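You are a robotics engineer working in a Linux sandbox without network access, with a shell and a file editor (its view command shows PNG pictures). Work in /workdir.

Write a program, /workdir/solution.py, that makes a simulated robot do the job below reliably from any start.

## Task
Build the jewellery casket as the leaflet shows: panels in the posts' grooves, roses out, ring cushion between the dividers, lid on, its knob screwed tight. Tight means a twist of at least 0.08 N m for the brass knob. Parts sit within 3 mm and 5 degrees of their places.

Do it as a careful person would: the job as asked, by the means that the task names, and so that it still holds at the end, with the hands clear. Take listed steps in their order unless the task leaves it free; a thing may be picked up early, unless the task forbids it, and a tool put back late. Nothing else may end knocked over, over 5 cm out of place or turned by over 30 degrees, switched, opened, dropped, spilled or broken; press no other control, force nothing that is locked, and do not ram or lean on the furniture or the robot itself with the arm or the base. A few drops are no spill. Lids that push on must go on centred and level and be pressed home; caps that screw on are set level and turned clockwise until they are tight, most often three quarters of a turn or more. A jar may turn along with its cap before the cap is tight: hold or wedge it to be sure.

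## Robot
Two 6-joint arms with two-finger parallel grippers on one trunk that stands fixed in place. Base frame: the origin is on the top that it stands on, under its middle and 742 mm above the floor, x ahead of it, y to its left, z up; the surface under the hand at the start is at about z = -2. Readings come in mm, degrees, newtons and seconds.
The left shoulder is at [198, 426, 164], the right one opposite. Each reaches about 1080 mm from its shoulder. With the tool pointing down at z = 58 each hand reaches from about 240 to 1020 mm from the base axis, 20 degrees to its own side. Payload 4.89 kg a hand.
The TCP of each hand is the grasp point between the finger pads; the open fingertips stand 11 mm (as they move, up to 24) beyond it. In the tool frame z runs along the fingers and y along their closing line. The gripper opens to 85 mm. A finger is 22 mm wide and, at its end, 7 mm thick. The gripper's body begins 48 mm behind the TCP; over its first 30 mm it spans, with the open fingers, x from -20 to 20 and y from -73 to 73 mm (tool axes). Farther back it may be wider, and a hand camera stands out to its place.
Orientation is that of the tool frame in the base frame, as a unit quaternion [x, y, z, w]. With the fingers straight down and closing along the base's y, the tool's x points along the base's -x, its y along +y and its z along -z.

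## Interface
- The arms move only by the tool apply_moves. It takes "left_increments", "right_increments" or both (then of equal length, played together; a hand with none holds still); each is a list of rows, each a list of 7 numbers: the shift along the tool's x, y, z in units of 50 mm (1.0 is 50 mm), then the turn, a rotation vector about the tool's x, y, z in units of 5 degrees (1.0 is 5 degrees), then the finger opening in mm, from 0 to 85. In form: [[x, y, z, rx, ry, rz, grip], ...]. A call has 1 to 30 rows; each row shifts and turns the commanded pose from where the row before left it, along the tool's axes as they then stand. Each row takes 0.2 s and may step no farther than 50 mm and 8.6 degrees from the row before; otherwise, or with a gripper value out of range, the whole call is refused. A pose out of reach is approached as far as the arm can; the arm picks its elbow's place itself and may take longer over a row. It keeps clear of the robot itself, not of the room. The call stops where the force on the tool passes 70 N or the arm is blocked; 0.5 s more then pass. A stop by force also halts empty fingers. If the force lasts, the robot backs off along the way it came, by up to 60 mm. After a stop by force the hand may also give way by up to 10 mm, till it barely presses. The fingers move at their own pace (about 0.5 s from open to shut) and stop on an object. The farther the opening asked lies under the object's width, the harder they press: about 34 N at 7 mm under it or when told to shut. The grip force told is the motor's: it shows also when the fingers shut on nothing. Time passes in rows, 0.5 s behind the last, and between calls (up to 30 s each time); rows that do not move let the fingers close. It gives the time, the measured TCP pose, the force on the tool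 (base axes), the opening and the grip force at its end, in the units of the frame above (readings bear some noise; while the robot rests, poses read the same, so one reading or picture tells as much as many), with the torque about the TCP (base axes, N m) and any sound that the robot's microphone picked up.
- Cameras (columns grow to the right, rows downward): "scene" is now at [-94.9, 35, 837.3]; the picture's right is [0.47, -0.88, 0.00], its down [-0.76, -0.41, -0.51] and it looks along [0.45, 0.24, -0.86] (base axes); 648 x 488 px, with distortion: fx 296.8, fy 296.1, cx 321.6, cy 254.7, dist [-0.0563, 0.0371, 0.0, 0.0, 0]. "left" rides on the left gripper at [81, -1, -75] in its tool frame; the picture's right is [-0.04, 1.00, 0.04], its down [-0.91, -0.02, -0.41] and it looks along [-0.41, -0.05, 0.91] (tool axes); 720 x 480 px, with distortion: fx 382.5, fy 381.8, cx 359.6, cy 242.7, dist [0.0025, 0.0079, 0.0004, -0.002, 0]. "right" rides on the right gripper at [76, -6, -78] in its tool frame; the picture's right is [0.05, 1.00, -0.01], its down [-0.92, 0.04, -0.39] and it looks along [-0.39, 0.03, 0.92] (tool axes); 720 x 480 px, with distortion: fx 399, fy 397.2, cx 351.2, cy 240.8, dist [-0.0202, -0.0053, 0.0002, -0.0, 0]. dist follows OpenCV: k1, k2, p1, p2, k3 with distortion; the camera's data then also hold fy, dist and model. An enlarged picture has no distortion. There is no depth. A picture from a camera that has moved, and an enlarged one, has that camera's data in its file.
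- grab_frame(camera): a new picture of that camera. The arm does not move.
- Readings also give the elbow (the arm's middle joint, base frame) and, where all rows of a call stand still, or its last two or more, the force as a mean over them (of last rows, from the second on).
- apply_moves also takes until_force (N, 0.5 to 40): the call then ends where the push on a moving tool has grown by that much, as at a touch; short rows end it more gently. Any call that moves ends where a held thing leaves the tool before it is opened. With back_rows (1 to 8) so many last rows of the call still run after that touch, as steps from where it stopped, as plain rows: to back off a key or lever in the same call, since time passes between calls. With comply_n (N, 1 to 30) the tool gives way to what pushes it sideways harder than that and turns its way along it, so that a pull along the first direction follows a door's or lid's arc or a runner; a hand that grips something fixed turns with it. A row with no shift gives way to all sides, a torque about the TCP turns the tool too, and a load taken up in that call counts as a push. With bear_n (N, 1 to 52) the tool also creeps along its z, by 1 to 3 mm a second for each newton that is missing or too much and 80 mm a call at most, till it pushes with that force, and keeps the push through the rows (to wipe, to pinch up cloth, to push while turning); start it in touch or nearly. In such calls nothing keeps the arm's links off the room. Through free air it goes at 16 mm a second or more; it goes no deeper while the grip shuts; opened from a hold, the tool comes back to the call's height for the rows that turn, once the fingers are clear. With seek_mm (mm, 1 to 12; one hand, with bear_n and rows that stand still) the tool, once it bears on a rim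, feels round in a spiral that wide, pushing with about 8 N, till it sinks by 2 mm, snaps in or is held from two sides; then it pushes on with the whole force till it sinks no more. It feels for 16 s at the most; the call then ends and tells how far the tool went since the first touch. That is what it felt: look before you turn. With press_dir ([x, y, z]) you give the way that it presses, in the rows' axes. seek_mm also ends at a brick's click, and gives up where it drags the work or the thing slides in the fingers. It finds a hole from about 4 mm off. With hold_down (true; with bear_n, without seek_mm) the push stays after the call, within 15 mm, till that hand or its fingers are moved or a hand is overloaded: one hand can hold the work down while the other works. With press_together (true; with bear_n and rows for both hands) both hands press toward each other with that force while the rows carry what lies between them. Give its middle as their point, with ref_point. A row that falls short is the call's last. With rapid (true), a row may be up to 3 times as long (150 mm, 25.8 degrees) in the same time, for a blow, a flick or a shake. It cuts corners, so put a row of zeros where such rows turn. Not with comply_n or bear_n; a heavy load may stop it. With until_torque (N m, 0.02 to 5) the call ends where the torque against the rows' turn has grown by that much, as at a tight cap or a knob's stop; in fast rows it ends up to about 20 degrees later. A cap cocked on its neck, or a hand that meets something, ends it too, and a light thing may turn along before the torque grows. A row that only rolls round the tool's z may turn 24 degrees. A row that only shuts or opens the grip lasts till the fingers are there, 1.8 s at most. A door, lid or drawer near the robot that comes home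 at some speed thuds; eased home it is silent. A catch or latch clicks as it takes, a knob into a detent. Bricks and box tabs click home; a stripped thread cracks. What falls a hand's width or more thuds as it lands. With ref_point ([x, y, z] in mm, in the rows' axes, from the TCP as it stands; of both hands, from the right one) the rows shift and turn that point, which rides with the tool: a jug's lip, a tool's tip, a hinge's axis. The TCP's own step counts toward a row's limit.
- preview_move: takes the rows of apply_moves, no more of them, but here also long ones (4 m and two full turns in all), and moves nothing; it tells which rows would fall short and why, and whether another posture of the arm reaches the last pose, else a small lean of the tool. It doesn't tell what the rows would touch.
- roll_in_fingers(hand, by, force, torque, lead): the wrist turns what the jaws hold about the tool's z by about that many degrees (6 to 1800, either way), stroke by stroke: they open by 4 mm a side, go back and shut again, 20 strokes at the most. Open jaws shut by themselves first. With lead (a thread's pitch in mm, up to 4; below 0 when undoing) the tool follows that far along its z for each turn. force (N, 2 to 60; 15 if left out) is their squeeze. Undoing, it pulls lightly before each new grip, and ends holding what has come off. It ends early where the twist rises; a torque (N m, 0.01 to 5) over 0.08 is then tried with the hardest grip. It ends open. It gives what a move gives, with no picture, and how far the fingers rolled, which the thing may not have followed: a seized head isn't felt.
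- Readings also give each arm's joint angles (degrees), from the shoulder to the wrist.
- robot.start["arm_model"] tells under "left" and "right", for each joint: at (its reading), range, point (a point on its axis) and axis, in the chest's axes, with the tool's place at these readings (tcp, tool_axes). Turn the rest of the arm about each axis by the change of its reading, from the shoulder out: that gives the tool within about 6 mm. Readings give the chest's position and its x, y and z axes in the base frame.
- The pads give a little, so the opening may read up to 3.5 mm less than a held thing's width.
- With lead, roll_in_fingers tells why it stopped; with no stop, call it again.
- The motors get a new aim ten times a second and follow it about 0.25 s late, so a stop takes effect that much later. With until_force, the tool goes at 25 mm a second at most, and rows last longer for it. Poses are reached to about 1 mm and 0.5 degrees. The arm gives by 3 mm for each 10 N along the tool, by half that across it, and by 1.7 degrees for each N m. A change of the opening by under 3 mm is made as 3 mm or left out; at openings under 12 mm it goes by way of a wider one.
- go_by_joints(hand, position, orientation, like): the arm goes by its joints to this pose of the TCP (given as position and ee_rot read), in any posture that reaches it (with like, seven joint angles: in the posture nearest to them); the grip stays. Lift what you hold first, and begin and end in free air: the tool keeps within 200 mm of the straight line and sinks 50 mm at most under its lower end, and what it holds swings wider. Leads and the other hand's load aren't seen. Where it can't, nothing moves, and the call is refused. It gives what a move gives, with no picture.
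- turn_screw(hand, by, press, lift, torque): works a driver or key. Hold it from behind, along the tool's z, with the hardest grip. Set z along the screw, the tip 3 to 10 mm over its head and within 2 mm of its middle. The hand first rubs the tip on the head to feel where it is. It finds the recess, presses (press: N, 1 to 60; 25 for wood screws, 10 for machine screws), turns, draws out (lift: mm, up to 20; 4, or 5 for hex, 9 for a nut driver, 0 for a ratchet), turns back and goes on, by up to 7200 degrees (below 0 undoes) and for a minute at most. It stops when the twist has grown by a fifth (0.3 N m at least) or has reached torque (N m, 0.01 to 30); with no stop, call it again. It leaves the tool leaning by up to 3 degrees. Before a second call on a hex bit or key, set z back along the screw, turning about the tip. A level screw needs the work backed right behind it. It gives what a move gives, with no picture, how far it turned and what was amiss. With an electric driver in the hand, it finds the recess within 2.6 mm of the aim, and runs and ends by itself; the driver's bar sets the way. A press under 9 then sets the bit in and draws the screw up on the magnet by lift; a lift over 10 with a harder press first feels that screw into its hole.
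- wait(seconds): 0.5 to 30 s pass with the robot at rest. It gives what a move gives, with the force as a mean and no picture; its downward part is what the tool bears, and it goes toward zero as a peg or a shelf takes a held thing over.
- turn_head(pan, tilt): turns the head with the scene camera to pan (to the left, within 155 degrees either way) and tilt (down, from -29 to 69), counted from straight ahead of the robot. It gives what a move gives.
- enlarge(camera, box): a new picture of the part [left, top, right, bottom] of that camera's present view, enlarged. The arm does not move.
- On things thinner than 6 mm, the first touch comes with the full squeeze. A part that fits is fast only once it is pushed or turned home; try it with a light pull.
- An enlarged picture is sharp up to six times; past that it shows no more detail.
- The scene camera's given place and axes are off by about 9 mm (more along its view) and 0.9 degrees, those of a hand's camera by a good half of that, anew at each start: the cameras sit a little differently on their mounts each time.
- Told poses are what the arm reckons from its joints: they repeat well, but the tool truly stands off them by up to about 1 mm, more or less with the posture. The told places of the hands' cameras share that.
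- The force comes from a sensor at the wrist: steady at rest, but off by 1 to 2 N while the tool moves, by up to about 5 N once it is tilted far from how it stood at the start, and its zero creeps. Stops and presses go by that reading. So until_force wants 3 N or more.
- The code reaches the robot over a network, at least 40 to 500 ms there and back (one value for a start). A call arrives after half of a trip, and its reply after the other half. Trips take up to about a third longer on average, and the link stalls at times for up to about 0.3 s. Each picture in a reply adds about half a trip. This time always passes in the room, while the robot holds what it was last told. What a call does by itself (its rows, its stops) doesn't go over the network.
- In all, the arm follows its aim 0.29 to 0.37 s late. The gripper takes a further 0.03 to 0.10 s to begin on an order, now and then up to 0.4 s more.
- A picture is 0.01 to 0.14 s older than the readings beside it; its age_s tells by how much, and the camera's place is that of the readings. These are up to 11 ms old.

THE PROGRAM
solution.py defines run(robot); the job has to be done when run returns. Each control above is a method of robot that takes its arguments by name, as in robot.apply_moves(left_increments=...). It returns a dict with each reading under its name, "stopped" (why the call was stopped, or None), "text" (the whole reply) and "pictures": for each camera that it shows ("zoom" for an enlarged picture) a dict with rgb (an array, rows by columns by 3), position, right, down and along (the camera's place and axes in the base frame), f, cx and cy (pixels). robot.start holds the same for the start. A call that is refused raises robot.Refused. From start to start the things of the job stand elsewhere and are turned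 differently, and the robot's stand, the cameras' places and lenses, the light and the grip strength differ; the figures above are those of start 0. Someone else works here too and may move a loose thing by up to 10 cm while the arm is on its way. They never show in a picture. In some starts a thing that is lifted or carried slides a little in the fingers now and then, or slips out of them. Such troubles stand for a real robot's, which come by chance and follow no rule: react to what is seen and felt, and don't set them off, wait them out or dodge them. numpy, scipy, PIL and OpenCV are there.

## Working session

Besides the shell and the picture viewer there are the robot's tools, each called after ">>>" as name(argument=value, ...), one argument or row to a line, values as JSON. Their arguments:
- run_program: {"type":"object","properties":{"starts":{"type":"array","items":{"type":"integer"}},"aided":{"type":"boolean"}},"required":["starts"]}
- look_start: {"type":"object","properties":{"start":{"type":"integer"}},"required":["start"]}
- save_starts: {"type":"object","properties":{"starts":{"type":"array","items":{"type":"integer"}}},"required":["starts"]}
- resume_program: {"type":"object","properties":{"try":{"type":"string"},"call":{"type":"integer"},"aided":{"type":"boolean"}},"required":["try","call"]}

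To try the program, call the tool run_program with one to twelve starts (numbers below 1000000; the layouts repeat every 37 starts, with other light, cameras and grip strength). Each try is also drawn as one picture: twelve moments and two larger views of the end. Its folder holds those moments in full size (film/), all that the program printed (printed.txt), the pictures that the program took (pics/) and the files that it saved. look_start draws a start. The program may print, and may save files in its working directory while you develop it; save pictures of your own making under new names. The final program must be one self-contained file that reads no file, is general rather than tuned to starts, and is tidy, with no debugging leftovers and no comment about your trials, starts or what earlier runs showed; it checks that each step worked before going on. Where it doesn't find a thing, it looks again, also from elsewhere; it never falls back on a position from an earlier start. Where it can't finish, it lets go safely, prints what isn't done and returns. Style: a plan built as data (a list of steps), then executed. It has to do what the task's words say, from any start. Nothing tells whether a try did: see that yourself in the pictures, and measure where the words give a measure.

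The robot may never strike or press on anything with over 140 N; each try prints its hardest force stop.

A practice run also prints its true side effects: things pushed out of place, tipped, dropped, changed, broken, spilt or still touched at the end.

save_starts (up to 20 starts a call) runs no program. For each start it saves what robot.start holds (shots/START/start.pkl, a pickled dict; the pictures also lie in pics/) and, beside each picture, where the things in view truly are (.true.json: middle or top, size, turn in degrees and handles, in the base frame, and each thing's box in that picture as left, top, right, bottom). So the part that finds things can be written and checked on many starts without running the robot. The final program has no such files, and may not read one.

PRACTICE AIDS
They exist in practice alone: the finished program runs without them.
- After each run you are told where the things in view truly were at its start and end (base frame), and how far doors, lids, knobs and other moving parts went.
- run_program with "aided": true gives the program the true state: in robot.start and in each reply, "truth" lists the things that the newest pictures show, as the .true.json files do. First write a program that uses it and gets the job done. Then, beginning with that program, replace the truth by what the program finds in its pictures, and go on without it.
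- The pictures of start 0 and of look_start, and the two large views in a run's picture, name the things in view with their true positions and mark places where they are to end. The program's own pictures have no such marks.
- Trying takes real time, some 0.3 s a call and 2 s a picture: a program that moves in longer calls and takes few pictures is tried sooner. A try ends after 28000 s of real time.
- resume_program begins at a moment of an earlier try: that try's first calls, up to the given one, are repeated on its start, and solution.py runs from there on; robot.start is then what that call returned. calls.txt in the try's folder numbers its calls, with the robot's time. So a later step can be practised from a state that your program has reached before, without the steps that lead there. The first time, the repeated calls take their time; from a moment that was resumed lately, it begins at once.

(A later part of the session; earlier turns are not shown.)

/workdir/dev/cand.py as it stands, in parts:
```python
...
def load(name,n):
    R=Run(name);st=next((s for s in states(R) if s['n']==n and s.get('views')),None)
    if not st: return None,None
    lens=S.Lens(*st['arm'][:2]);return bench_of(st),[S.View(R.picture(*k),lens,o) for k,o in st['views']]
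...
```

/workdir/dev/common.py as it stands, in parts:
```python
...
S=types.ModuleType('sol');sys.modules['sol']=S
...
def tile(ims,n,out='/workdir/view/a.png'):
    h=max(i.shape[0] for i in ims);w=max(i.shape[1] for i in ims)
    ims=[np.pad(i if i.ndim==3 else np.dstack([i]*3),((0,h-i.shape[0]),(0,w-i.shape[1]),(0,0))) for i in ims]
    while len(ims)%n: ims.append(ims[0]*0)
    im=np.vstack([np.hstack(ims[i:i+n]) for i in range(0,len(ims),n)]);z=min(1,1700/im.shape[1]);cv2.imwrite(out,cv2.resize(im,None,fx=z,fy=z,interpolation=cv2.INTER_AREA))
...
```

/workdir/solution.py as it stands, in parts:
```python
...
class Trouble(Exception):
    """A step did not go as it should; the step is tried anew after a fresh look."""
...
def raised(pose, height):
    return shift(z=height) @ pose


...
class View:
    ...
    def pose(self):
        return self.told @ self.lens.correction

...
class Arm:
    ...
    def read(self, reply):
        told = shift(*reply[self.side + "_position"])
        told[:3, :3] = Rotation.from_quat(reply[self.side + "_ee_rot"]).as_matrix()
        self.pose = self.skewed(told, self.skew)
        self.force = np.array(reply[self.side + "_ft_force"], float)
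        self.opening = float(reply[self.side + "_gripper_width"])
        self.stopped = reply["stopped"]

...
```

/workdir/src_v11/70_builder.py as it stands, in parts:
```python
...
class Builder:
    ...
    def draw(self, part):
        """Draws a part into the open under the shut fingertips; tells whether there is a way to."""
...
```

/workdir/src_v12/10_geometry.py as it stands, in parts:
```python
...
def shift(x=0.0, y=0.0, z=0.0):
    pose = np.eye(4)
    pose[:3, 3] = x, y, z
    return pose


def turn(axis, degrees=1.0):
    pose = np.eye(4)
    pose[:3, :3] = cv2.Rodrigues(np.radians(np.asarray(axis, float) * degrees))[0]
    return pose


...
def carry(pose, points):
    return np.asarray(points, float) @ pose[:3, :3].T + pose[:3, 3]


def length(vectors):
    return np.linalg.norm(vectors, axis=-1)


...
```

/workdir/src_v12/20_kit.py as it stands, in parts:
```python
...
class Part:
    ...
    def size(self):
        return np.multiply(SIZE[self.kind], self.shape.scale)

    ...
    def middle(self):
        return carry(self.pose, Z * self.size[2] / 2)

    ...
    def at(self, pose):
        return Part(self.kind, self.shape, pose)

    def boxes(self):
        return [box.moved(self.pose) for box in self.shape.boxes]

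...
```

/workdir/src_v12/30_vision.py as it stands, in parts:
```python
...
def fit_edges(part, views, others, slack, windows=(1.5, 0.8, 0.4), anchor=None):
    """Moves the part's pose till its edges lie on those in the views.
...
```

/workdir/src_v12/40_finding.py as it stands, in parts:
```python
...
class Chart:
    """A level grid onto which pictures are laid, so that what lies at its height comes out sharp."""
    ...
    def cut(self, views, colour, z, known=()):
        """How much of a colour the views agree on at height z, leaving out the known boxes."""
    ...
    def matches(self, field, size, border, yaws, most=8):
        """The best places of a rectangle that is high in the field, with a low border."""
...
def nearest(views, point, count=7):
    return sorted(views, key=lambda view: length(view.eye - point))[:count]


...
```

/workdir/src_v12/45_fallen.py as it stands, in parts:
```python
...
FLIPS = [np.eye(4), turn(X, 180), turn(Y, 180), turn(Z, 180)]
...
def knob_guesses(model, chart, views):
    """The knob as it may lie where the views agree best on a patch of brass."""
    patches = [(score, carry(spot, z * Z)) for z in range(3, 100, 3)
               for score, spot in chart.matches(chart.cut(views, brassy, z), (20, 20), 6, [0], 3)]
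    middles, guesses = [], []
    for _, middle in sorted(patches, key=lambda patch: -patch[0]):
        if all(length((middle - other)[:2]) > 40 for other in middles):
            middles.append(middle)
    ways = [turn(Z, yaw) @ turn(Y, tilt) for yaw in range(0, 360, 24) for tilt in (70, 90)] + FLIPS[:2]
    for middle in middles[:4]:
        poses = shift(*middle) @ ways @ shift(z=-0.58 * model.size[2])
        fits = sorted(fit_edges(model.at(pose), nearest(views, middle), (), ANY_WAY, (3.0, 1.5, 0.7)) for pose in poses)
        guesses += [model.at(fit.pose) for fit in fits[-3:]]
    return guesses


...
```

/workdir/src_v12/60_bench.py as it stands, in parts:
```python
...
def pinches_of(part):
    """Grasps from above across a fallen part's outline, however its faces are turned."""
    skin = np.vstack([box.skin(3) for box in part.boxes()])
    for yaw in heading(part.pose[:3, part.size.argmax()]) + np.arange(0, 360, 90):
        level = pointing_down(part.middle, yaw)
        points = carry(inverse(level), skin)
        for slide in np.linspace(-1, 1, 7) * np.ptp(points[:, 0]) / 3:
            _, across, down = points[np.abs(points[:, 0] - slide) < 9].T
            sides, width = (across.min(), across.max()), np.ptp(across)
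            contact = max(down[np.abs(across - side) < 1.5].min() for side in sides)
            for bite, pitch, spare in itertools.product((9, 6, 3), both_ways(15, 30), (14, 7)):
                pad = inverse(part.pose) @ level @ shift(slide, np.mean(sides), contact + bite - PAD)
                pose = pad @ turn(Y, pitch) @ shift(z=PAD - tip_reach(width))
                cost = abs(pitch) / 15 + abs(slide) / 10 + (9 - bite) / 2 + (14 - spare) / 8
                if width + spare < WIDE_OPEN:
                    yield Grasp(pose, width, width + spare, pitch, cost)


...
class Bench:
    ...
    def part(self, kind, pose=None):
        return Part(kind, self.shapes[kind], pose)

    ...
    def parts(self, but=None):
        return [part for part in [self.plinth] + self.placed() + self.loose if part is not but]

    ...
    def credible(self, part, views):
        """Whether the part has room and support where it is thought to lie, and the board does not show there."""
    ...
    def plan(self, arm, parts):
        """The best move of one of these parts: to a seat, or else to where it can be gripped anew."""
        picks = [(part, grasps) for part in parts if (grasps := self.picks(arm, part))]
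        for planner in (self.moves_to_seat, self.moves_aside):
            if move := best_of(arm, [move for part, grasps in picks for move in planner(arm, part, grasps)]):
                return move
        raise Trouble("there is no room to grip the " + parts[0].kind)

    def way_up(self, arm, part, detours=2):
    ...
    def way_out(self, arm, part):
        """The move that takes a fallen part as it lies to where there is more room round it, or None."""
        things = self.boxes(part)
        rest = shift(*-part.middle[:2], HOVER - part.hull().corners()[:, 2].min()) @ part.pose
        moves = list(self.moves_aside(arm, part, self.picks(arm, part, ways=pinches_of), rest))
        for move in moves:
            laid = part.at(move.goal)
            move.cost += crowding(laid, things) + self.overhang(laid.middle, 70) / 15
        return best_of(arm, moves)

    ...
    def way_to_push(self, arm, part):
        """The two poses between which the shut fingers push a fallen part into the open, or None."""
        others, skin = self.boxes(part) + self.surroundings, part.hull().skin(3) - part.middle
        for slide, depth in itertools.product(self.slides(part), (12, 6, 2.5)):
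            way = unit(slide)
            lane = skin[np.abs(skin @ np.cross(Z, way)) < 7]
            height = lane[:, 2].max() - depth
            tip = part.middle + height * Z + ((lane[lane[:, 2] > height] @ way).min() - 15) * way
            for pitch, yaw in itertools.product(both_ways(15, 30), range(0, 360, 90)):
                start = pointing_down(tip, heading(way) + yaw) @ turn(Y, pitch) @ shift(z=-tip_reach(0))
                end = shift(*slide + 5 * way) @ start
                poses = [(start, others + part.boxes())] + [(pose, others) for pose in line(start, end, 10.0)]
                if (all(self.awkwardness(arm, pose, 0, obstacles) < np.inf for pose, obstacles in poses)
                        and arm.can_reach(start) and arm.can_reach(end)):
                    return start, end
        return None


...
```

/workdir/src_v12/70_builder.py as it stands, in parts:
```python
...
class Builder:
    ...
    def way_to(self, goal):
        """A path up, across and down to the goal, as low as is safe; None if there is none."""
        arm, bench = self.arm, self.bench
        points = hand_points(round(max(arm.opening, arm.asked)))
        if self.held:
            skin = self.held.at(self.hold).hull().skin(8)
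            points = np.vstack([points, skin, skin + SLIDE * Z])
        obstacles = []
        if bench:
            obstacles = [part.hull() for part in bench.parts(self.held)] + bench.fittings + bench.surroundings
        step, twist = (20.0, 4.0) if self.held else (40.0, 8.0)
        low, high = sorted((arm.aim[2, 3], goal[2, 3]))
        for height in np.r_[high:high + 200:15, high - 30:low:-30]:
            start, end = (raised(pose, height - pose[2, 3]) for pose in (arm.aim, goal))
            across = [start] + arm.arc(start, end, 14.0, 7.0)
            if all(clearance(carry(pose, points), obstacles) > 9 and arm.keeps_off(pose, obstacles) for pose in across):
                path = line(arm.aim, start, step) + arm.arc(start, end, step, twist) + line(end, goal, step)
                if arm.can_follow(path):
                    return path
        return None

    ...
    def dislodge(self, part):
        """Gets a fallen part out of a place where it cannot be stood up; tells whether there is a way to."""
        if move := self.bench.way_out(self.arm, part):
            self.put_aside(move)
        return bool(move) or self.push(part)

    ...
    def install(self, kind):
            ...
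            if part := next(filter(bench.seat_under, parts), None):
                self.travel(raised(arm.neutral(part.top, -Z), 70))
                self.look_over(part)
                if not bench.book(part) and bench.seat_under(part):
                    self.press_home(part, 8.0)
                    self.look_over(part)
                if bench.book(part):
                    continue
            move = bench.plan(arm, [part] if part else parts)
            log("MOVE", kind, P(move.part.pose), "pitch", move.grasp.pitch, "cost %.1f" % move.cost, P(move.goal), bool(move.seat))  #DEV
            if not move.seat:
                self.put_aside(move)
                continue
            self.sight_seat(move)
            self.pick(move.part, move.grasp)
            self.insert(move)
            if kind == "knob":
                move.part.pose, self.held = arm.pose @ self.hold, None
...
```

```bash
cd /workdir && cat > dev/t10.py <<'E'
from cand import *
ims=[]
B,views=load('040_start237',1349)
p=B.part('knob',S.shift(428,165,92-B.part('knob').size[2]/2))
near=S.nearest(views,p.middle)
for w in ((3.,1.5,.7),):
    f=S.fit_edges(p,near,B.boxes(),S.ANY_WAY,w);print(f.score,f.ends,f.worst,S.P(f.pose),B.credible(p.at(f.pose),views))
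ims+=[draw(v,[p.at(f.pose)],B.boxes(),crop=280) for v in near[:6]]
while len(ims)<6: ims.append(ims[0]*0)
B,views=load('040_start254',1455)
p=[q for q in B.loose if q.kind=='cushion'][0]
print(S.P(p.pose),p.fallen)
near=S.nearest(views,p.middle)
tile(ims,6,'/workdir/view/a.png')
tile([draw(v,[p],B.boxes(p),zoom=1) for v in near[:2]],2,'/workdir/view/b.png')
E
python dev/t10.py; grep -n "def fallen" -A8 src/20_kit.py; grep -n "def find_standing" -A45 src/40_finding.py; grep -n "def brassy" -A8 src/*.py
```

```text
0.41774006214850334 0.4635361532404102 0.3045654742858951 (426.7 166.4 79.2 yaw -8.7 tilt 5.1) True
(267.1 231.9 2.2 yaw -119.5 tilt 0.1) False
202:    def fallen(self):
203-        """Whether it has to be stood up before it can be put in; the lid may be taken as it leans."""
204-        return self.tilt > 8 and self.kind != "lid"
205-
206-    @property
207-    def body(self):
208-        """The part without tenon or plug, in its own frame."""
209-        low = {"post": TENON_LENGTH, "lid": LID_PLUG, "knob": KNOB_PROFILE[3][1]}.get(self.kind, 0) * self.shape.scale
210-        return Box.between((*-self.size[:2] / 2, low), self.size * (0.5, 0.5, 1))
176:def find_standing(chart, views, model, count, known):
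177-    """Up to count parts like the model that stand upright on the chart."""
178-    kind, size = model.kind, model.size
179-    colour = brassy if kind == "knob" else reddish
180-    yaws = {"post": range(0, 90, 6), "knob": [0]}.get(kind, range(0, 180, 2))
181-    field = chart.cut(views, colour, size[2] - (3.5 if kind in ("cushion", "knob") else 1.0), known)
182-    found = []
183-    for score, pose in chart.matches(field, size[:2] * (0.85 if kind == "knob" else 1), 4, yaws, 14):
184-        part = model.at(pose)
185-        if score < 0.15 or len(found) == count:
186-            break
187-        if any(other.hull().distance(part.middle) < 6 for other in found) or top_colour(part, views, colour) < 0.4:
188-            continue
189-        others = list(known) + [box for other in found for box in other.boxes()]
190-        fit = fit_any_turn(part, views, others, UPRIGHT)
191-        part.pose = fit.pose
192-        cover = top_colour(part, views, colour)
193-        log("standing", kind, "match %.2f fit %.2f cover %.2f" % (score, fit.score, cover), P(part.pose))  #DEV
194-        if fit.score > 0.5 and cover > 0.75:
195-            found.append(part)
196-    return found
197-
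198-
199-# ---------------------------------------------------------------------------- calibration
200-
201-def sight_inlay(lid, view):
202-    """The view, points of the inlay's rim on the unscaled lid, their pixels and the rim's normals
203-    there; None if the view does not show the inlay near where the lid is thought to be."""
204-    chart = Chart(lid.pose, (300, 200), 1.5)
205-    field = -chart.cut([view], deep_red, lid.size[2])
206-    trials = [(*chart.matches(field, np.multiply(INLAY, scale), 6, range(-8, 9, 2), 1)[0], scale)
207-              for scale in lid.shape.scale * np.arange(0.85, 1.16, 0.03)]
208-    _, pose, scale = max(trials, key=lambda trial: trial[0])
209-    seen = Part("lid", shape_of("lid", scale), raised(pose, lid.size[2] - SIZE["lid"][2] * scale))
210-    seen.shape.edges = seen.shape.edges[seen.shape.edges[:, 16] == DARKER]
211-    fit = fit_edges(seen, [view], (), (8, 8, 12, 4, 4, 4), (3.0, 1.5, 0.8))
212-    log("inlay", scale, fit.score, P(fit.pose))  #DEV
213-    if fit.score < 0.75:
214-        return None
215-    lines = Profiles(seen.at(fit.pose), view, (), 1.0)
216-    offsets, strength = lines.peaks(np.zeros(lines.count), 0.5)
217-    clear = (strength > 0.2) & (np.abs(offsets) < max(0.5, lines.pixel))
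218-    points, across = lines.points[clear], lines.across[clear]
219-    return (view, carry(inverse(fit.pose), points) / scale,
220-            view.project(points + across * offsets[clear, None]),
221-            unit(view.project(points + across) - view.project(points)))
src/40_finding.py:33:def brassy(tones):
src/40_finding.py-34-    return ramp(tones[..., 1], 0.08, 0.18) * ramp(tones[..., 2], -0.42, -0.58)
src/40_finding.py-35-
src/40_finding.py-36-
src/40_finding.py-37-class Chart:
src/40_finding.py-38-    """A level grid onto which pictures are laid, so that what lies at its height comes out sharp."""
src/40_finding.py-39-
src/40_finding.py-40-    def __init__(self, pose, size, cell=1.0):
src/40_finding.py-41-        self.cell = cell
```

View /workdir/view/a.png

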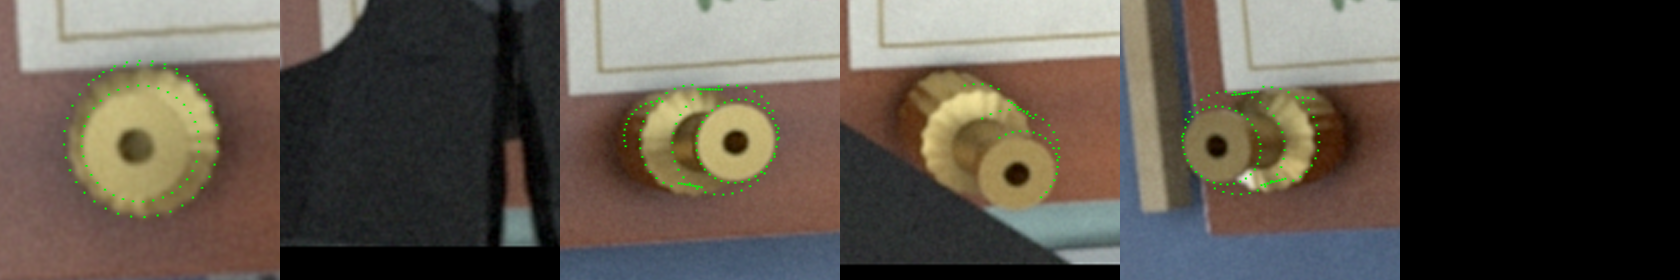

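View /workdir/view/b.png

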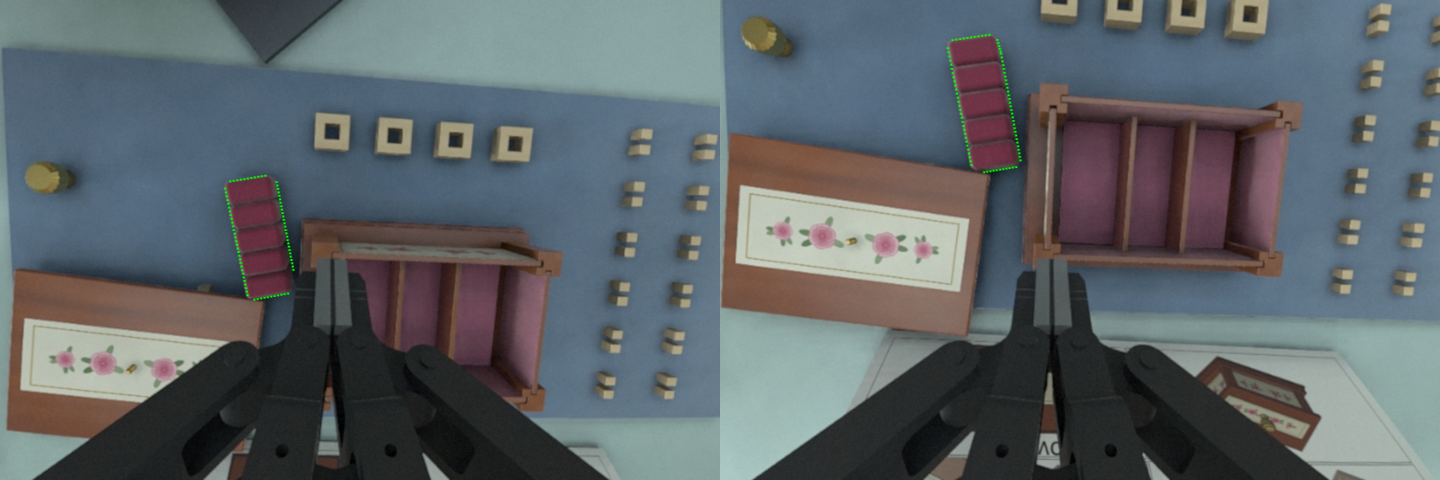

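```bash
cd /workdir && grep "fallen\|ASIDE\|standing knob" runs/040_start249/log.txt | tail -8 | cut -c1-180; sed -n 37,100p src/40_finding.py; cat > dev/t10.py <<'E'
from cand import *
for name,n,true in [('040_start237',1114,(428,165,92)),('040_start237',1349,(428,165,92))]:
    B,views=load(name,n)
    m=B.part('knob');p=m.at(S.shift(*true)@S.turn(S.X,180)@S.shift(z=-m.size[2]/2))
    near=S.nearest(views,p.middle)
    f=S.fit_edges(p,near,B.boxes(),S.ANY_WAY,(3.,1.5,.7));print(name,n,'true fit %.2f'%f.score,S.P(f.pose),B.credible(p.at(f.pose),views))
    chart=S.Chart(B.middle@S.shift(y=-25),2*B.half+(140,80))
    patches=[(score,S.carry(spot,z*S.Z)) for z in range(3,100,3) for score,spot in chart.matches(chart.cut(views,S.brassy,z),(20,20),6,[0],3)]
    ms=[]
    for s,mid in sorted(patches,key=lambda p:-p[0]):
        if all(S.length((mid-o)[:2])>40 for o in ms): ms.append(mid);print('  %.2f'%s,mid.round())
    print([(round(s,2),mid.round().tolist()) for s,mid in patches if S.length((mid-true)[:2])<30])
E
python dev/t10.py
```

```text
[2511 1974] ASIDE knob (304.2 89.2 27.3 yaw -54.7 tilt 179.4) pitch -120 cost 15.9 (209.6 221.7 17.0 yaw 135.4 tilt 90.0)
[2576 2175] standing knob match 0.53 fit 0.37 cover 0.95 (222.2 233.7 -0.2 yaw -129.1 tilt 0.1)
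[2576 2175] standing knob match 0.45 fit 0.19 cover 1.00 (236.0 -83.2 1.0 yaw -134.7 tilt 0.0)
[2576 2175] standing knob match 0.27 fit 0.16 cover 1.00 (199.1 -49.4 2.0 yaw -134.9 tilt 0.0)
[2576 2175] standing knob match 0.19 fit 0.20 cover 1.00 (227.5 -80.5 0.5 yaw -135.2 tilt 0.0)
[2576 2175] fallen [('knob', 0.61, [220, 231, 14], 91)]
[2951 2175] ASIDE knob (211.9 222.1 13.7 yaw 46.6 tilt 90.7) pitch 60 cost 13.7 (485.9 401.9 1.6 yaw 15.4 tilt 0.0)
[3016 2369] standing knob match 0.76 fit 0.69 cover 1.00 (486.0 401.8 2.8 yaw -139.8 tilt 0.2)
class Chart:
    """A level grid onto which pictures are laid, so that what lies at its height comes out sharp."""

    def __init__(self, pose, size, cell=1.0):
        self.cell = cell
        self.cells = tuple(int(side / cell) for side in size)
        self.pose = pose @ shift(-size[0] / 2, -size[1] / 2)

    def lay(self, view, image, z):
        """Lays an image that is rid of distortion onto the grid at height z."""
        plane = (inverse(view.pose) @ self.pose @ shift(z=z))[:3, [0, 1, 3]] * (self.cell, self.cell, 1)
        return cv2.warpPerspective(image, view.matrix @ plane, self.cells,
                                   flags=cv2.INTER_LINEAR | cv2.WARP_INVERSE_MAP)

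    def cut(self, views, colour, z, known=()):
        """How much of a colour the views agree on at height z, leaving out the known boxes."""
        total = 0
        for view in views:
            free = 1.0 - view.covered([box.grown(1.0) for box in view.fingers() + list(known)])
            image = np.dstack([colour(view.tones) * free, free]).astype(np.float32)
            total = total + self.lay(view, cv2.undistort(image, view.matrix, view.dist), z)
        return total[..., 0] / np.maximum(total[..., 1], min(len(views), 1.5))

    def spot(self, column, row, yaw=0.0):
        return self.pose @ shift(column * self.cell, row * self.cell) @ turn(Z, yaw)

    def matches(self, field, size, border, yaws, most=8):
        """The best places of a rectangle that is high in the field, with a low border."""
        radius = int((length(np.divide(size, 2) + border) + 1) / self.cell)
        x, y = np.meshgrid(*[np.arange(-radius, radius + 1) * self.cell] * 2)
        best, best_yaw = np.full(field.shape, -9.0), np.zeros(field.shape)
        for yaw in yaws:
            c, s = turn(Z, yaw)[:2, 0]
            outside = np.maximum(np.abs(c * x + s * y) - size[0] / 2, np.abs(c * y - s * x) - size[1] / 2)
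            inner = ramp(outside, self.cell / 2, -self.cell / 2)
            ring = ramp(outside - border, self.cell / 2, -self.cell / 2) - inner
            kernel = (inner / inner.sum() - ring / ring.sum()).astype(np.float32)
            score = cv2.filter2D(field, -1, kernel, borderType=cv2.BORDER_CONSTANT)
            best_yaw[score > best] = yaw
            best = np.maximum(best, score)
        found = []
        for _ in range(most):
            row, column = np.unravel_index(best.argmax(), best.shape)
            found.append((best[row, column], self.spot(column, row, best_yaw[row, column])))
            cv2.circle(best, (int(column), int(row)), int(12 / self.cell), -9.0, -1)
        return found


def find_board(view):
    """Roughly, the pose of the blue work board's middle, or None."""
    chart = Chart(shift(*view.eye[:2], BOARD_THICKNESS / 2), (1300, 1300), 8.0)
    score, pose = chart.matches(chart.cut([view], blue_or_red, 0), BOARD, 24, range(-90, 90, 2), 1)[0]
    log("board match", score, P(pose))  #DEV
    return pose if score > 0.3 else None


def find_lid(chart, views, scale, known):
    """The lid's pose, by its pale inlay in red wood, or None. The chart lies at the lid's foot."""
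    field = chart.cut(views, deep_red, SIZE["lid"][2] * scale, known)
    score, pose = chart.matches(-field, np.multiply(INLAY, scale), 9, range(0, 180, 3), 1)[0]
    log("lid match", score)  #DEV
    return pose if score > 0.35 else None


040_start237 1114 true fit 0.54 (428.5 165.5 105.0 yaw 22.9 tilt 179.9) True
  0.68 [ 235. -114.   12.]
  0.62 [196. -71.  24.]
  0.57 [429. 166. 102.]
  0.50 [160. -32.  78.]
  0.37 [238. -34. 105.]
  0.37 [325. -32. 102.]
[(np.float64(0.35), [429.0, 166.0, 63.0]), (np.float64(0.41), [429.0, 166.0, 66.0]), (np.float64(0.46), [429.0, 164.0, 69.0]), (np.float64(0.5), [429.0, 166.0, 72.0]), (np.float64(0.52), [429.0, 166.0, 75.0]), (np.float64(0.52), [429.0, 167.0, 78.0]), (np.float64(0.51), [428.0, 166.0, 81.0]), (np.float64(0.5), [428.0, 166.0, 84.0]), (np.float64(0.39), [437.0, 175.0, 84.0]), (np.float64(0.49), [428.0, 166.0, 87.0]), (np.float64(0.39), [437.0, 175.0, 87.0]), (np.float64(0.48), [428.0, 166.0, 90.0]), (np.float64(0.37), [437.0, 175.0, 90.0]), (np.float64(0.48), [430.0, 166.0, 93.0]), (np.float64(0.37), [422.0, 157.0, 93.0]), (np.float64(0.52), [428.0, 165.0, 96.0]), (np.float64(0.57), [428.0, 165.0, 99.0]), (np.float64(0.57), [429.0, 166.0, 102.0]), (np.float64(0.52), [430.0, 166.0, 105.0])]
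040_start237 1349 true fit 0.53 (428.6 165.5 105.0 yaw -12.3 tilt 179.4) True
  0.63 [195. -70.  21.]
  0.58 [ 223. -101.   21.]
  0.56 [156. -28.  72.]
  0.56 [429. 166.  99.]
  0.39 [230. -32.  90.]
  0.36 [123.  10. 105.]
[(np.float64(0.39), [429.0, 166.0, 63.0]), (np.float64(0.44), [429.0, 164.0, 66.0]), (np.float64(0.48), [429.0, 164.0, 69.0]), (np.float64(0.51), [429.0, 164.0, 72.0]), (np.float64(0.52), [429.0, 166.0, 75.0]), (np.float64(0.53), [428.0, 165.0, 78.0]), (np.float64(0.53), [428.0, 166.0, 81.0]), (np.float64(0.37), [436.0, 174.0, 81.0]), (np.float64(0.53), [427.0, 165.0, 84.0]), (np.float64(0.39), [435.0, 174.0, 84.0]), (np.float64(0.52), [428.0, 166.0, 87.0]), (np.float64(0.51), [428.0, 166.0, 90.0]), (np.float64(0.51), [430.0, 166.0, 93.0]), (np.float64(0.52), [428.0, 165.0, 96.0]), (np.float64(0.56), [429.0, 166.0, 99.0]), (np.float64(0.54), [430.0, 166.0, 102.0]), (np.float64(0.49), [430.0, 166.0, 105.0])]
```

```bash
cd /workdir && grep -n "no free way" -B14 -A8 runs/040_start233/log.txt | cut -c1-220; cat src/50_arm.py | sed -n 1,135p
```

```text
554-[1007 1378] preview (376.0 350.8 74.1 yaw -137.1 tilt 180.0) right hand would fall short: row 10 (row 10: joint 3 at its end (1 is at the shoulder); short by 36.0 mm and 2.0 degrees; another posture of the arm reache
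555-[1008 1378] preview (376.0 350.8 74.1 yaw -137.1 tilt 180.0) right hand would fall short: row 10 (row 10: joint 3 at its end (1 is at the shoulder); short by 30.0 mm and 2.0 degrees; another posture of the arm reache
556-[1009 1378] preview (376.0 350.8 74.1 yaw -137.1 tilt 180.0) right hand would fall short: row 10, 11 (row 10: joint 3 at its end (1 is at the shoulder); short by 31.0 mm and 2.0 degrees; another posture of the arm re
557-[1010 1378] preview (376.0 350.8 74.1 yaw -137.1 tilt 180.0) right hand would fall short: row 9, 10, 11 (row 9: joint 3 at its end (1 is at the shoulder); short by 10.0 mm and 1.0 degrees; another posture of the arm 
558-[1011 1378] preview (376.0 350.8 74.1 yaw -137.1 tilt 180.0) right hand would fall short: row 9, 10, 11 (row 9: joint 3 at its end (1 is at the shoulder); short by 10.0 mm and 1.0 degrees; another posture of the arm 
559-[1012 1378] preview (376.0 350.8 74.1 yaw -137.1 tilt 180.0) right hand would fall short: row 9, 10, 11, 12 (row 9: joint 3 at its end (1 is at the shoulder); short by 10.0 mm and 1.0 degrees; another posture of the 
560-[1013 1378] preview (376.0 350.8 74.1 yaw -137.1 tilt 180.0) right hand would fall short: row 9, 10, 11, 12 (row 9: joint 3 at its end (1 is at the shoulder); short by 11.0 mm and 1.0 degrees; another posture of the 
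561-[1014 1378] preview (376.0 350.8 74.1 yaw -137.1 tilt 180.0) right hand would fall short: row 9, 10, 11, 12 (row 9: joint 3 at its end (1 is at the shoulder); short by 31.0 mm and 2.0 degrees; another posture of the 
562-[1015 1378] preview (376.0 350.8 74.1 yaw -137.1 tilt 180.0) right hand would fall short: row 9, 10, 11, 12, 13 (row 9: joint 3 at its end (1 is at the shoulder); short by 37.0 mm and 3.0 degrees; another posture of 
563-[1016 1378] preview (376.0 350.8 74.1 yaw -137.1 tilt 180.0) right hand would fall short: row 9, 10, 11, 12, 13 (row 9: joint 3 at its end (1 is at the shoulder); short by 39.0 mm and 3.0 degrees; another posture of 
564-[1017 1378] preview (376.0 350.8 74.1 yaw -137.1 tilt 180.0) right hand would fall short: row 8, 9, 10, 11, 12, 13, 14 (row 8: joint 3 at its end (1 is at the shoulder); short by 6.0 mm and 0.0 degrees; another postu
565-[1018 1378] preview (376.0 350.8 74.1 yaw -137.1 tilt 180.0) right hand would fall short: row 8, 9, 10, 11, 12, 13, 14 (row 8: joint 3 at its end (1 is at the shoulder); short by 30.0 mm and 2.0 degrees; another post
566-[1019 1378] preview (376.0 350.8 74.1 yaw -137.1 tilt 180.0) right hand would fall short: row 8, 9, 10, 11, 12, 13, 14 (row 8: joint 3 at its end (1 is at the shoulder); short by 37.0 mm and 3.0 degrees; another post
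567-[1020 1378] preview (376.0 350.8 74.1 yaw -137.1 tilt 180.0) right hand would fall short: row 8, 9, 10, 11, 12, 13, 14, 15 (row 8: joint 3 at its end (1 is at the shoulder); short by 41.0 mm and 3.0 degrees; another 
568:[1020 1378] TROUBLE the hand finds no free way 
569-[1021 1382] gripped 3.7 [-0.1 -0.3 -0.1]
570-[1022 1388] feel -72.1 of -72.0 False 6.0 [-0.1 -0.6 -0.6] [-0.09 -0.04  0.03] [-0.07 -0.12  0.   -0.  ]
571-[1024 1388] preview (178.9 248.7 49.1 yaw -137.1 tilt 180.0) right hand would fall short: row 6, 7, 8, 9, 10, 11, 12, 13 (row 6: the arm would meet the other arm; short by 59.0 mm and 4.0 degrees; no clear posture re
572-[1026 1388] preview (221.7 296.6 49.1 yaw -47.1 tilt 180.0) right hand would fall short: row 6, 7, 8, 9, 10, 11, 12, 13 (row 6: the arm would meet the other arm; short by 37.0 mm and 10.0 degrees; no clear posture re
573-[1028 1388] preview (214.5 285.3 49.1 yaw -17.1 tilt 180.0) right hand would fall short: row 7, 8, 9, 10, 11, 12, 13, 14 (row 7: the arm would meet the other arm; short by 37.0 mm and 12.0 degrees; no clear posture r
574-[1030 1388] preview (140.9 213.2 49.1 yaw 42.9 tilt 180.0) right hand would fall short: row 9, 10, 11, 12, 13, 14, 15, 16, 17 (row 9: the arm would meet the other arm; short by 35.0 mm and 17.0 degrees; no clear post
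575-[1032 1388] preview (263.8 270.3 49.1 yaw 162.9 tilt 180.0) right hand would fall short: row 5, 6, 7, 8, 9, 10, 11, 12 (row 5: the arm would meet the other arm; short by 7.0 mm and 1.0 degrees; no clear posture reach
576-[1035 1388] preview (339.3 316.8 74.1 yaw -137.1 tilt 180.0) right hand would fall short: row 9, 10 (row 9: joint 3 at its end (1 is at the shoulder); short by 11.0 mm and 1.0 degrees; another posture of the arm reac
# ---------------------------------------------------------------------------- the arm

WRIST, SIDE_STEP, KNUCKLE = 242.0, 134.0, 100.0    # links from the TCP back to the forearm
GIRTH = 95.0    # the room that the joints need round them
WIDE_OPEN = 85.0
REST = {"left": (380, 180, 256), "right": (400, 0, 256)}    # where a hand waits, from its shoulder


def line(start, goal, step, twist=7.0):
    """Evenly spaced poses after start, up to goal."""
    six = six_of(inverse(start) @ goal)
    count = int(np.ceil(max(length(six[:3]) / step, length(six[3:]) / twist, 1e-6)))
    return [start @ motion(six * n / count) for n in range(1, count + 1)]


def backed(tool, height):
    """The tool moved up by about this much without its fingers sweeping what lies between them."""
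    return shift(*height * unit(Z - tool[2, 1] * tool[:3, 1])) @ tool


class Arm:
    """One arm with its camera. aim is the pose that the robot was last told to take."""

    def __init__(self, robot, side):
        start = robot.start
        self.robot, self.side = robot, side
        self.handedness = 1 if side == "left" else -1
        self.shoulder = np.add(start["arm_model"][side]["point"][0], start["chest position"])
        self.skew = 0.0    # how far the middle wrist joint truly stands off its reading
        self.read(start)
        self.aim, self.asked = self.pose, min(self.opening, WIDE_OPEN)
        told = View(start["pictures"][side], None, self.opening).told
        self.lens = Lens(inverse(self.pose) @ told, np.eye(4))

    def read(self, reply):
        told = shift(*reply[self.side + "_position"])
        told[:3, :3] = Rotation.from_quat(reply[self.side + "_ee_rot"]).as_matrix()
        self.pose = self.skewed(told, self.skew)
        self.force = np.array(reply[self.side + "_ft_force"], float)
        self.moment = np.array(reply[self.side + "_moment"], float)  #DEV
        self.opening = float(reply[self.side + "_gripper_width"])
        self.stopped = reply["stopped"]

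    def sideways(self, wrist):
        """The normal of the arm's plane while the wrist is at this point."""
        x, y, _ = wrist - self.shoulder
        aside = np.degrees(np.arcsin(min(1.0, SIDE_STEP / np.hypot(x, y))))
        return turn(Z, heading((x, y)) + self.handedness * aside)[:3, 1]

    def neutral(self, position, direction):
        """The tool pose that points this way with the last joint in the middle of its range."""
        return frame(position, direction, np.cross(self.sideways(position - WRIST * unit(direction)), direction))

    def skewed(self, pose, degrees):
        """The tool pose with the middle wrist joint turned on by so much."""
        wrist = self.neutral(pose[:3, 3], pose[:3, 2]) @ shift(z=-WRIST)
        return wrist @ turn(X, degrees) @ inverse(wrist) @ pose

    def roll(self, pose):
        return heading((inverse(self.neutral(pose[:3, 3], pose[:3, 2])) @ pose)[:3, 0])

    def joints(self, pose):
        """Where the wrist, its knuckle and the forearm's end are at this pose."""
        wrist = carry(pose, -WRIST * Z)
        knuckle = wrist + KNUCKLE * self.neutral(pose[:3, 3], pose[:3, 2])[:3, 0]
        return np.array([wrist, knuckle, knuckle + self.handedness * SIDE_STEP * self.sideways(wrist)])

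    def keeps_off(self, pose, obstacles):
        return clearance(self.joints(pose)[1:], obstacles, GIRTH) == GIRTH

    def reaches(self, pose):
        """Whether the arm can take this pose, clear of its own base and of the trunk."""
        wrist, knuckle, _ = self.joints(pose)
        camera = carry(pose, (95, 0, -85)) - self.shoulder
        return (length((wrist - self.shoulder)[:2]) > 215 and 202 < length(knuckle - self.shoulder) < 790
                and knuckle[2] > 125 and min(length(wrist[:2]), length(knuckle[:2])) > 70
                and abs(self.roll(pose)) < 168 and length([*camera[:2], max(camera[2], 0)]) > 150)

    def strain(self, points):
        """How far these points lie from the middle of the arm's range."""
        return np.abs(length((points - self.shoulder)[..., :2]) - 520)

    def arc(self, start, goal, step, twist):
        """Poses from start to goal that swing round the shoulder and keep the last joint in range."""
        ends = []
        for pose in (start, goal):
            x, y, z = pose[:3, 3] - self.shoulder
            ends.append(np.r_[heading((x, y)), np.hypot(x, y), z, self.roll(pose), pose[:3, 2]])
        fine = [self.neutral(self.shoulder + carry(turn(Z, swing), (radius, 0, z)), way) @ turn(Z, roll)
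                for swing, radius, z, roll, *way in np.linspace(*ends, 241)]
        efforts = [max(np.divide(apart(a, b), (step, twist))) for a, b in zip(fine[::8], fine[8::8])]
        total = np.r_[0, np.cumsum(efforts)]
        marks = np.linspace(0, total[-1], int(total[-1]) + 2)[1:-1]
        return [fine[round(8 * np.interp(mark, total, range(len(total))))] for mark in marks] + [goal]

    def rows(self, poses):
        told = [self.skewed(pose, -self.skew) for pose in [self.aim] + poses]
        steps = [six_of(inverse(a) @ b) for a, b in zip(told, told[1:])]
        return [[*map(float, six / (50, 50, 50, 5, 5, 5)), float(self.asked)] for six in steps]

    def can_follow(self, poses):
        some = poses[::-(len(poses) // 30 + 1)][::-1]
        text = self.robot.preview_move(**{self.side + "_increments": self.rows(some)})["text"]
        if "every row is in reach" not in text: log("preview", P(poses[-1]), text[:400])  #DEV
        return "every row is in reach" in text

    def can_reach(self, pose):
        """Whether the robot itself finds that the hand can come down to this pose, and a little past it."""
        start, end = (raised(each, 250 - each[2, 3]) for each in (self.aim, pose))
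        past = shift(*3 * unit(self.shoulder[:2] - pose[:2, 3]), -4) @ pose
        inward = shift(*-4 * unit(pose[:2, 3])) @ pose
        return self.can_follow([start] + self.arc(start, end, 100.0, 25.0) + line(end, past, 40.0) + [inward])

    def follow(self, poses, **guard):
        """Moves through the poses; tells whether the guard (until_force or until_torque) ended it."""
        poses = [pose for a, b in zip([self.aim] + poses, poses) for pose in line(a, b, 49.0, 8.5)]
        for first in range(0, len(poses), 30):
            some = poses[first:first + 30]
            self.read(self.robot.apply_moves(**{self.side + "_increments": self.rows(some)}, **guard))
            self.aim = self.pose if self.stopped else trued(some[-1])
            if self.stopped and guard and "asked" in self.stopped:
                return True
            if self.stopped:
                raise Trouble("the arm stopped: " + self.stopped)
        return False

    def is_at(self, goal):
        distance, angle = apart(self.pose, goal)
        return distance < 4 and angle < 2

    def fly(self, poses):
        """Moves through free air and comes to rest."""
        goal = poses[-1]
        for _ in range(2):
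            self.follow(poses + [goal] * 2)
```

```bash
cd /workdir && md5sum solution.py && diff -r src src_v12 && python - <<'E'
def sub(p,old,new):
    s=open(p).read();assert s.count(old)==1,(p,old,s.count(old));open(p,'w').write(s.replace(old,new))
sub('src/70_builder.py',"start, end = (raised(pose, height - pose[2, 3]) for pose in (arm.aim, goal))",
    "start, end = (raised(pose, max(height - pose[2, 3], 0)) for pose in (arm.aim, goal))")
sub('src/45_fallen.py',"""for tilt in (70, 90)] + FLIPS[:2]
""","""for tilt in (70, 90)]
    ways += [shift(z=z) @ flip for z in (-10, 0, 10) for flip in FLIPS[:2]]
""")
sub('src/60_bench.py','''        """The best move of one of these parts: to a seat, or else to where it can be gripped anew."""''',
 '''        """The best move of one of these parts: to a seat, or else to where it can be gripped anew; or None."""''')
sub('src/60_bench.py','''        raise Trouble("there is no room to grip the " + parts[0].kind)
''','''        return None
''')
sub('src/70_builder.py','''            move = bench.plan(arm, [part] if part else parts)
''','''                parts = [part]
            if not (move := bench.plan(arm, parts)):
                self.dislodge(parts[self.troubles % len(parts)])
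                raise Trouble(f"there was no room to grip the {kind}")
''')
sub('src/70_builder.py','''"""Gets a fallen part out of a place where it cannot be stood up; tells whether there is a way to."""''',
 '''"""Gets a part out of a place where it cannot be gripped well; tells whether there is a way to."""''')
sub('src/60_bench.py',"""The move that takes a fallen part as it lies""","""The move that takes a part as it lies""")
sub('src/60_bench.py',"""shut fingers push a fallen part into""","""shut fingers push a part into""")
sub('src/60_bench.py',"""across a fallen part's outline""","""across a part's outline""")
E
sed -n 577,600p runs/040_start233/log.txt | cut -c1-160; grep -c "no room" runs/0[23]*/printed.txt | grep -v ":0"; for s in 233 237 254; do grep "STEP\|checkpoint\|=====" runs/040_start$s/log.txt | cut -c1-80 | tail -22 | tr '\n' ';'; echo; done; cat tools/build.py
```

```text
82027cbb061d66d52a9eea6bfc6aa876  solution.py
[1036 1388] preview (339.3 316.8 74.1 yaw -137.1 tilt 180.0) right hand would fall short: row 9, 10 (row 9: joint 3 at its end (1 is at the shoulder); short by 
[1037 1388] preview (339.3 316.8 74.1 yaw -137.1 tilt 180.0) right hand would fall short: row 8, 9, 10 (row 8: joint 3 at its end (1 is at the shoulder); short 
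[1038 1388] preview (339.3 316.8 74.1 yaw -137.1 tilt 180.0) right hand would fall short: row 8, 9, 10, 11 (row 8: joint 3 at its end (1 is at the shoulder); sh
[1039 1388] preview (339.3 316.8 74.1 yaw -137.1 tilt 180.0) right hand would fall short: row 7, 8, 9, 10 (row 7: joint 3 at its end (1 is at the shoulder); sho
[1040 1388] preview (339.3 316.8 74.1 yaw -137.1 tilt 180.0) right hand would fall short: row 7, 8, 9, 10, 11 (row 7: joint 3 at its end (1 is at the shoulder);
[1041 1388] preview (339.3 316.8 74.1 yaw -137.1 tilt 180.0) right hand would fall short: row 7, 8, 9, 10, 11, 12 (row 7: joint 3 at its end (1 is at the should
[1042 1388] preview (339.3 316.8 74.1 yaw -137.1 tilt 180.0) right hand would fall short: row 7, 8, 9, 10, 11, 12 (row 7: joint 3 at its end (1 is at the should
[1043 1388] preview (339.3 316.8 74.1 yaw -137.1 tilt 180.0) right hand would fall short: row 5, 6, 7, 8, 9, 10, 11, 12 (row 5: joint 3 at its end (1 is at the 
[1044 1388] preview (339.3 316.8 74.1 yaw -137.1 tilt 180.0) right hand would fall short: row 6, 7, 8, 9, 10, 11, 12, 13 (row 6: joint 3 at its end (1 is at the
[1045 1388] preview (339.3 316.8 74.1 yaw -137.1 tilt 180.0) right hand would fall short: row 5, 6, 7, 8, 9, 10, 11, 12, 13 (row 5: joint 3 at its end (1 is at 
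[1046 1388] preview (339.3 316.8 74.1 yaw -137.1 tilt 180.0) right hand would fall short: row 5, 6, 7, 8, 9, 10, 11, 12, 13, 14 (row 5: joint 3 at its end (1 is
[1047 1388] preview (339.3 316.8 74.1 yaw -137.1 tilt 180.0) right hand would fall short: row 5, 6, 7, 8, 9, 10, 11, 12, 13, 14 (row 5: joint 3 at its end (1 is
[1048 1388] preview (339.3 316.8 74.1 yaw -137.1 tilt 180.0) right hand would fall short: row 5, 6, 7, 8, 9, 10, 11, 12, 13, 14 (row 5: joint 3 at its end (1 is
[1052 1403] feel 16.1 of 16.0 False 4.0 [-0.4  0.1 -0.1] [ 0.03 -0.04  0.02] [ 0.82 -0.27 -0.06  0.04]
[1053 1407] feel 9.5 of 17.9 True 3.5 [-0.1 -0.1  1.1] [-0.01  0.06  0.01] [ 1.04 -0.21  0.04  0.04]
[1054 1409] opened 12.9 [ 0.  -0.5 -0.2]
[1056 1411] preview (460.0 -420.1 420.0 yaw 160.4 tilt 180.0) right hand would fall short: row 5 (row 5: joint 3 at its end (1 is at the shoulder); short by 44.
[1058 1418] ==== PLAN 3 find the parts
[1103 1457] ==== STEP 23 survey
[1103 1457] plinth match 0.704
[1103 1457] track 0.77 [ 0.01  0.09 -0.03  0.02 -0.   -0.03]
[1103 1457] recheck lid 0.93 0.96 [ 0.02 -0.18  0.08 -0.17 -0.06  0.  ]
[1103 1457] recheck cushion 0.70 0.75 [-0.1  -0.11  0.08 -1.51  0.28  0.15]
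[1103 1457] recheck short panel 0.83 0.78 [-0.08 -0.12 -0.44  0.16 -0.33  0.13]
runs/037_start234/printed.txt:1
runs/037_start255/printed.txt:1
[381 495] ==== STEP 9 post;[433 568] ==== STEP 10 post;[490 654] ==== STEP 11 post;[540 725] ==== STEP 12 long panel;[619 802] ==== STEP 13 survey;[619 802] ==== STEP 14 long panel;[667 875] ==== STEP 15 long panel;[720 959] ==== STEP 16 short panel;[800 1039] ==== STEP 17 survey;[800 1039] ==== STEP 18 forced draw;[854 1122] ==== STEP 19 survey;[854 1122] ==== STEP 20 rescue short panel;[969 1282] ==== STEP 21 survey;[969 1282] ==== STEP 22 rescue short panel;[1103 1457] ==== STEP 23 survey;[1103 1457] ==== STEP 24 short panel;[1154 1534] ==== STEP 25 short panel;[1202 1605] ==== STEP 26 divider;[1249 1674] ==== STEP 27 divider;[1297 1742] ==== STEP 28 cushion;[1347 1812] ==== STEP 29 lid;[1389 1859] ==== STEP 30 knob;
[680 890] ==== STEP 15 long panel;[729 964] ==== STEP 16 short panel;[781 1037] ==== STEP 17 short panel;[832 1110] ==== STEP 18 divider;[883 1184] ==== STEP 19 divider;[937 1262] ==== STEP 20 cushion;[986 1331] ==== STEP 21 lid;[1032 1384] ==== STEP 22 knob;[1114 1465] ==== STEP 23 survey;[1114 1465] ==== STEP 24 knob;[1161 1527] ==== STEP 25 survey;[1161 1527] ==== STEP 26 knob;[1208 1589] ==== STEP 27 survey;[1208 1589] ==== STEP 28 knob;[1255 1650] ==== STEP 29 survey;[1255 1650] ==== STEP 30 knob;[1302 1713] ==== STEP 31 survey;[1302 1713] ==== STEP 32 knob;[1349 1772] ==== STEP 33 survey;[1349 1772] ==== STEP 34 knob;[1396 1830] ==== STEP 35 survey;[1396 1830] ==== STEP 36 knob;
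[1066 1490] ==== STEP 23 survey;[1066 1490] ==== STEP 24 short panel;[1119 1582] ==== STEP 25 short panel;[1171 1675] ==== STEP 26 divider;[1226 1770] ==== STEP 27 divider;[1277 1858] ==== STEP 28 cushion;[1353 1951] ==== STEP 29 survey;[1353 1951] ==== STEP 30 rescue cushion;[1408 2051] ==== STEP 31 survey;[1408 2051] ==== STEP 32 cushion;[1455 2103] ==== STEP 33 survey;[1455 2103] ==== STEP 34 cushion;[1502 2154] ==== STEP 35 survey;[1502 2154] ==== STEP 36 cushion;[1549 2205] ==== STEP 37 survey;[1549 2205] ==== STEP 38 cushion;[1596 2256] ==== STEP 39 survey;[1596 2256] ==== STEP 40 cushion;[1643 2307] ==== STEP 41 survey;[1643 2307] ==== STEP 42 cushion;[1690 2359] ==== STEP 43 survey;[1690 2359] ==== STEP 44 cushion;
"""build.py [final] [stop=N] [resume=RUN:STEP] [extra=file]"""
import sys,glob,re,pickle,base64,zlib
opt=dict(a.split('=') if '=' in a else (a,1) for a in sys.argv[1:])
src='\n\n'.join(open(f).read() for f in sorted(glob.glob('/workdir/src/[0-9]*.py')))
if 'final' in opt: src=''.join(l for l in src.splitlines(True) if not l.rstrip().endswith('#DEV'))
else:
    src+='\n\n'+open('/workdir/dev/hooks.py').read()
    if 'stop' in opt: src+='_STOP = %s\n'%opt['stop']
    if 'resume' in opt:
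        run,step=opt['resume'].split(':');f=open(f'/workdir/runs/{run}/state.pkl','rb')
        while (st:=pickle.load(f))['number']!=int(step): pass
        src+='_RESUME = %r\n'%base64.b64encode(zlib.compress(pickle.dumps(st)));print('resume at call',st['n'])
    if 'extra' in opt: src+=open(opt['extra']).read()
compile(src,'solution.py','exec');open('/workdir/solution.py','w').write(src);print(len(src.splitlines()),'lines')
```

```bash
cd /workdir && sed -n 135,228p src/50_arm.py; python tools/build.py resume=040_start254:32 stop=90
```

```text
            self.follow(poses + [goal] * 2)
            if self.is_at(goal):
                self.aim = goal @ motion(six_of(inverse(goal) @ self.pose) / 2)
                return
            log("SHORT", six_of(inverse(goal) @ self.pose))  #DEV
            self.aim, poses = self.pose, line(self.pose, goal, 10.0)
            if len(poses) > 2:
                break
        raise Trouble("the hand fell short of its aim")

    def glide(self, goal, step=25.0):
        self.fly(line(self.aim, goal, step))

    def rise(self, height, step=15.0):
        self.glide(raised(self.aim, height), step)

    def park(self):
        """Goes up as far as it can, and over to its resting place."""
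        rest = self.neutral(self.shoulder + REST[self.side], -Z)
        for height in (rest[2, 3], 320, 240):
            above = raised(self.aim, height - self.aim[2, 3])
            path = line(self.aim, above, 40.0) + self.arc(above, rest, 40.0, 8.0)
            if self.can_follow(path):
                return self.fly(path)
        raise Trouble(f"the {self.side} hand finds no way back")

    def feel(self, goal, force, step):
        """Moves toward the goal; tells whether this much force stopped it on the way."""
        self.aim = self.pose
        start = self.pose  #DEV
        touched = self.follow(line(self.aim, goal, step, step / 2), until_force=force)
        self.aim = self.pose
        log("feel %.1f of %.1f" % (start[2, 3] - self.pose[2, 3], start[2, 3] - goal[2, 3]), touched, force, self.force, self.moment @ self.pose[:3, :3], six_of(inverse(goal) @ self.pose)[[0, 1, 4, 5]])  #DEV
        if not touched and not self.is_at(goal):
            raise Trouble("the hand fell short of its aim")
        return touched

    def twist(self, pivot, degrees, torque):
        """Turns about the upright line through the pivot; tells whether this much torque stopped it."""
        self.aim = self.pose
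        steps = np.linspace(0, degrees, int(abs(degrees)) + 2)[1:]
        start = self.pose  #DEV
        stopped = self.follow([twisted(self.pose, pivot, step) for step in steps], until_torque=torque)
        log("twist %.1f of %.1f" % (apart(start, self.pose)[1], degrees), stopped, self.force, self.moment)  #DEV
        return stopped

    def screw(self, degrees, torque, lead):
        """Turns what lies between the fingers clockwise; tells whether this much torque stopped it."""
        self.read(self.robot.roll_in_fingers(hand=self.side, by=degrees, torque=torque, lead=lead))
        log("screw", six_of(inverse(self.aim) @ self.pose), self.force, self.opening)  #DEV
        self.aim, self.asked = self.pose, min(self.opening, WIDE_OPEN)
        if self.stopped and "asked" not in self.stopped:
            raise Trouble("the turning stopped: " + self.stopped)
        return bool(self.stopped)

    def settle(self, goal, miss):
        """Comes to rest at the goal so closely that miss(pose) is below one, if it can.

        The joints stick in small moves, so each try is a hop that stirs them all."""
        neutral = self.neutral(goal[:3, 3], goal[:3, 2])
        hop = shift(z=8) @ neutral @ motion((0, 0, 0, 1.0, 0, 1.8)) @ inverse(neutral)
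        for tries in range(1, 12):
            self.follow([hop @ goal] * 2 + [goal] * 2)
            self.aim = goal @ motion(six_of(inverse(goal) @ self.pose) / min(tries + 0.5, 4))
            if miss(self.pose) < 0.9 + tries / 15:
                break
        log("settle", tries, "%.2f" % miss(self.pose), six_of(inverse(goal) @ self.pose))  #DEV

    def grip(self, opening):
        self.asked = float(np.clip(opening, 0, WIDE_OPEN))
        self.follow([self.aim] * 3)

    def clasp(self, width):
        """Closes the fingers; tells whether they hold a thing of this width."""
        self.grip(width - 9)
        log("gripped", self.opening, self.force)  #DEV
        return max(width - 5.0, 2.0) < self.opening < width + 2.0

    def view(self, picture):
        view = View(picture, self.lens, self.opening)
        view.told = self.skewed(view.tool, self.skew) @ self.lens.mount
        return view

    def look(self):
        return self.view(self.robot.grab_frame(camera=self.side)["pictures"][self.side])

    def zoom(self, view, points):
        """An enlarged picture of these points in the present view."""
        pixels = np.clip(view.project(points), 0, view.size)
        low, high = pixels.min(0) - 12, pixels.max(0) + 12
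        half = np.clip(((high - low) / view.size).max(), 1 / 6, 1) * view.size / 2
        middle = np.clip((low + high) / 2, half, view.size - half)
        box = [int(round(edge)) for edge in (*(middle - half), *(middle + half))]
        return self.view(self.robot.enlarge(camera=self.side, box=box)["pictures"]["zoom"])
resume at call 1408
2468 lines
```

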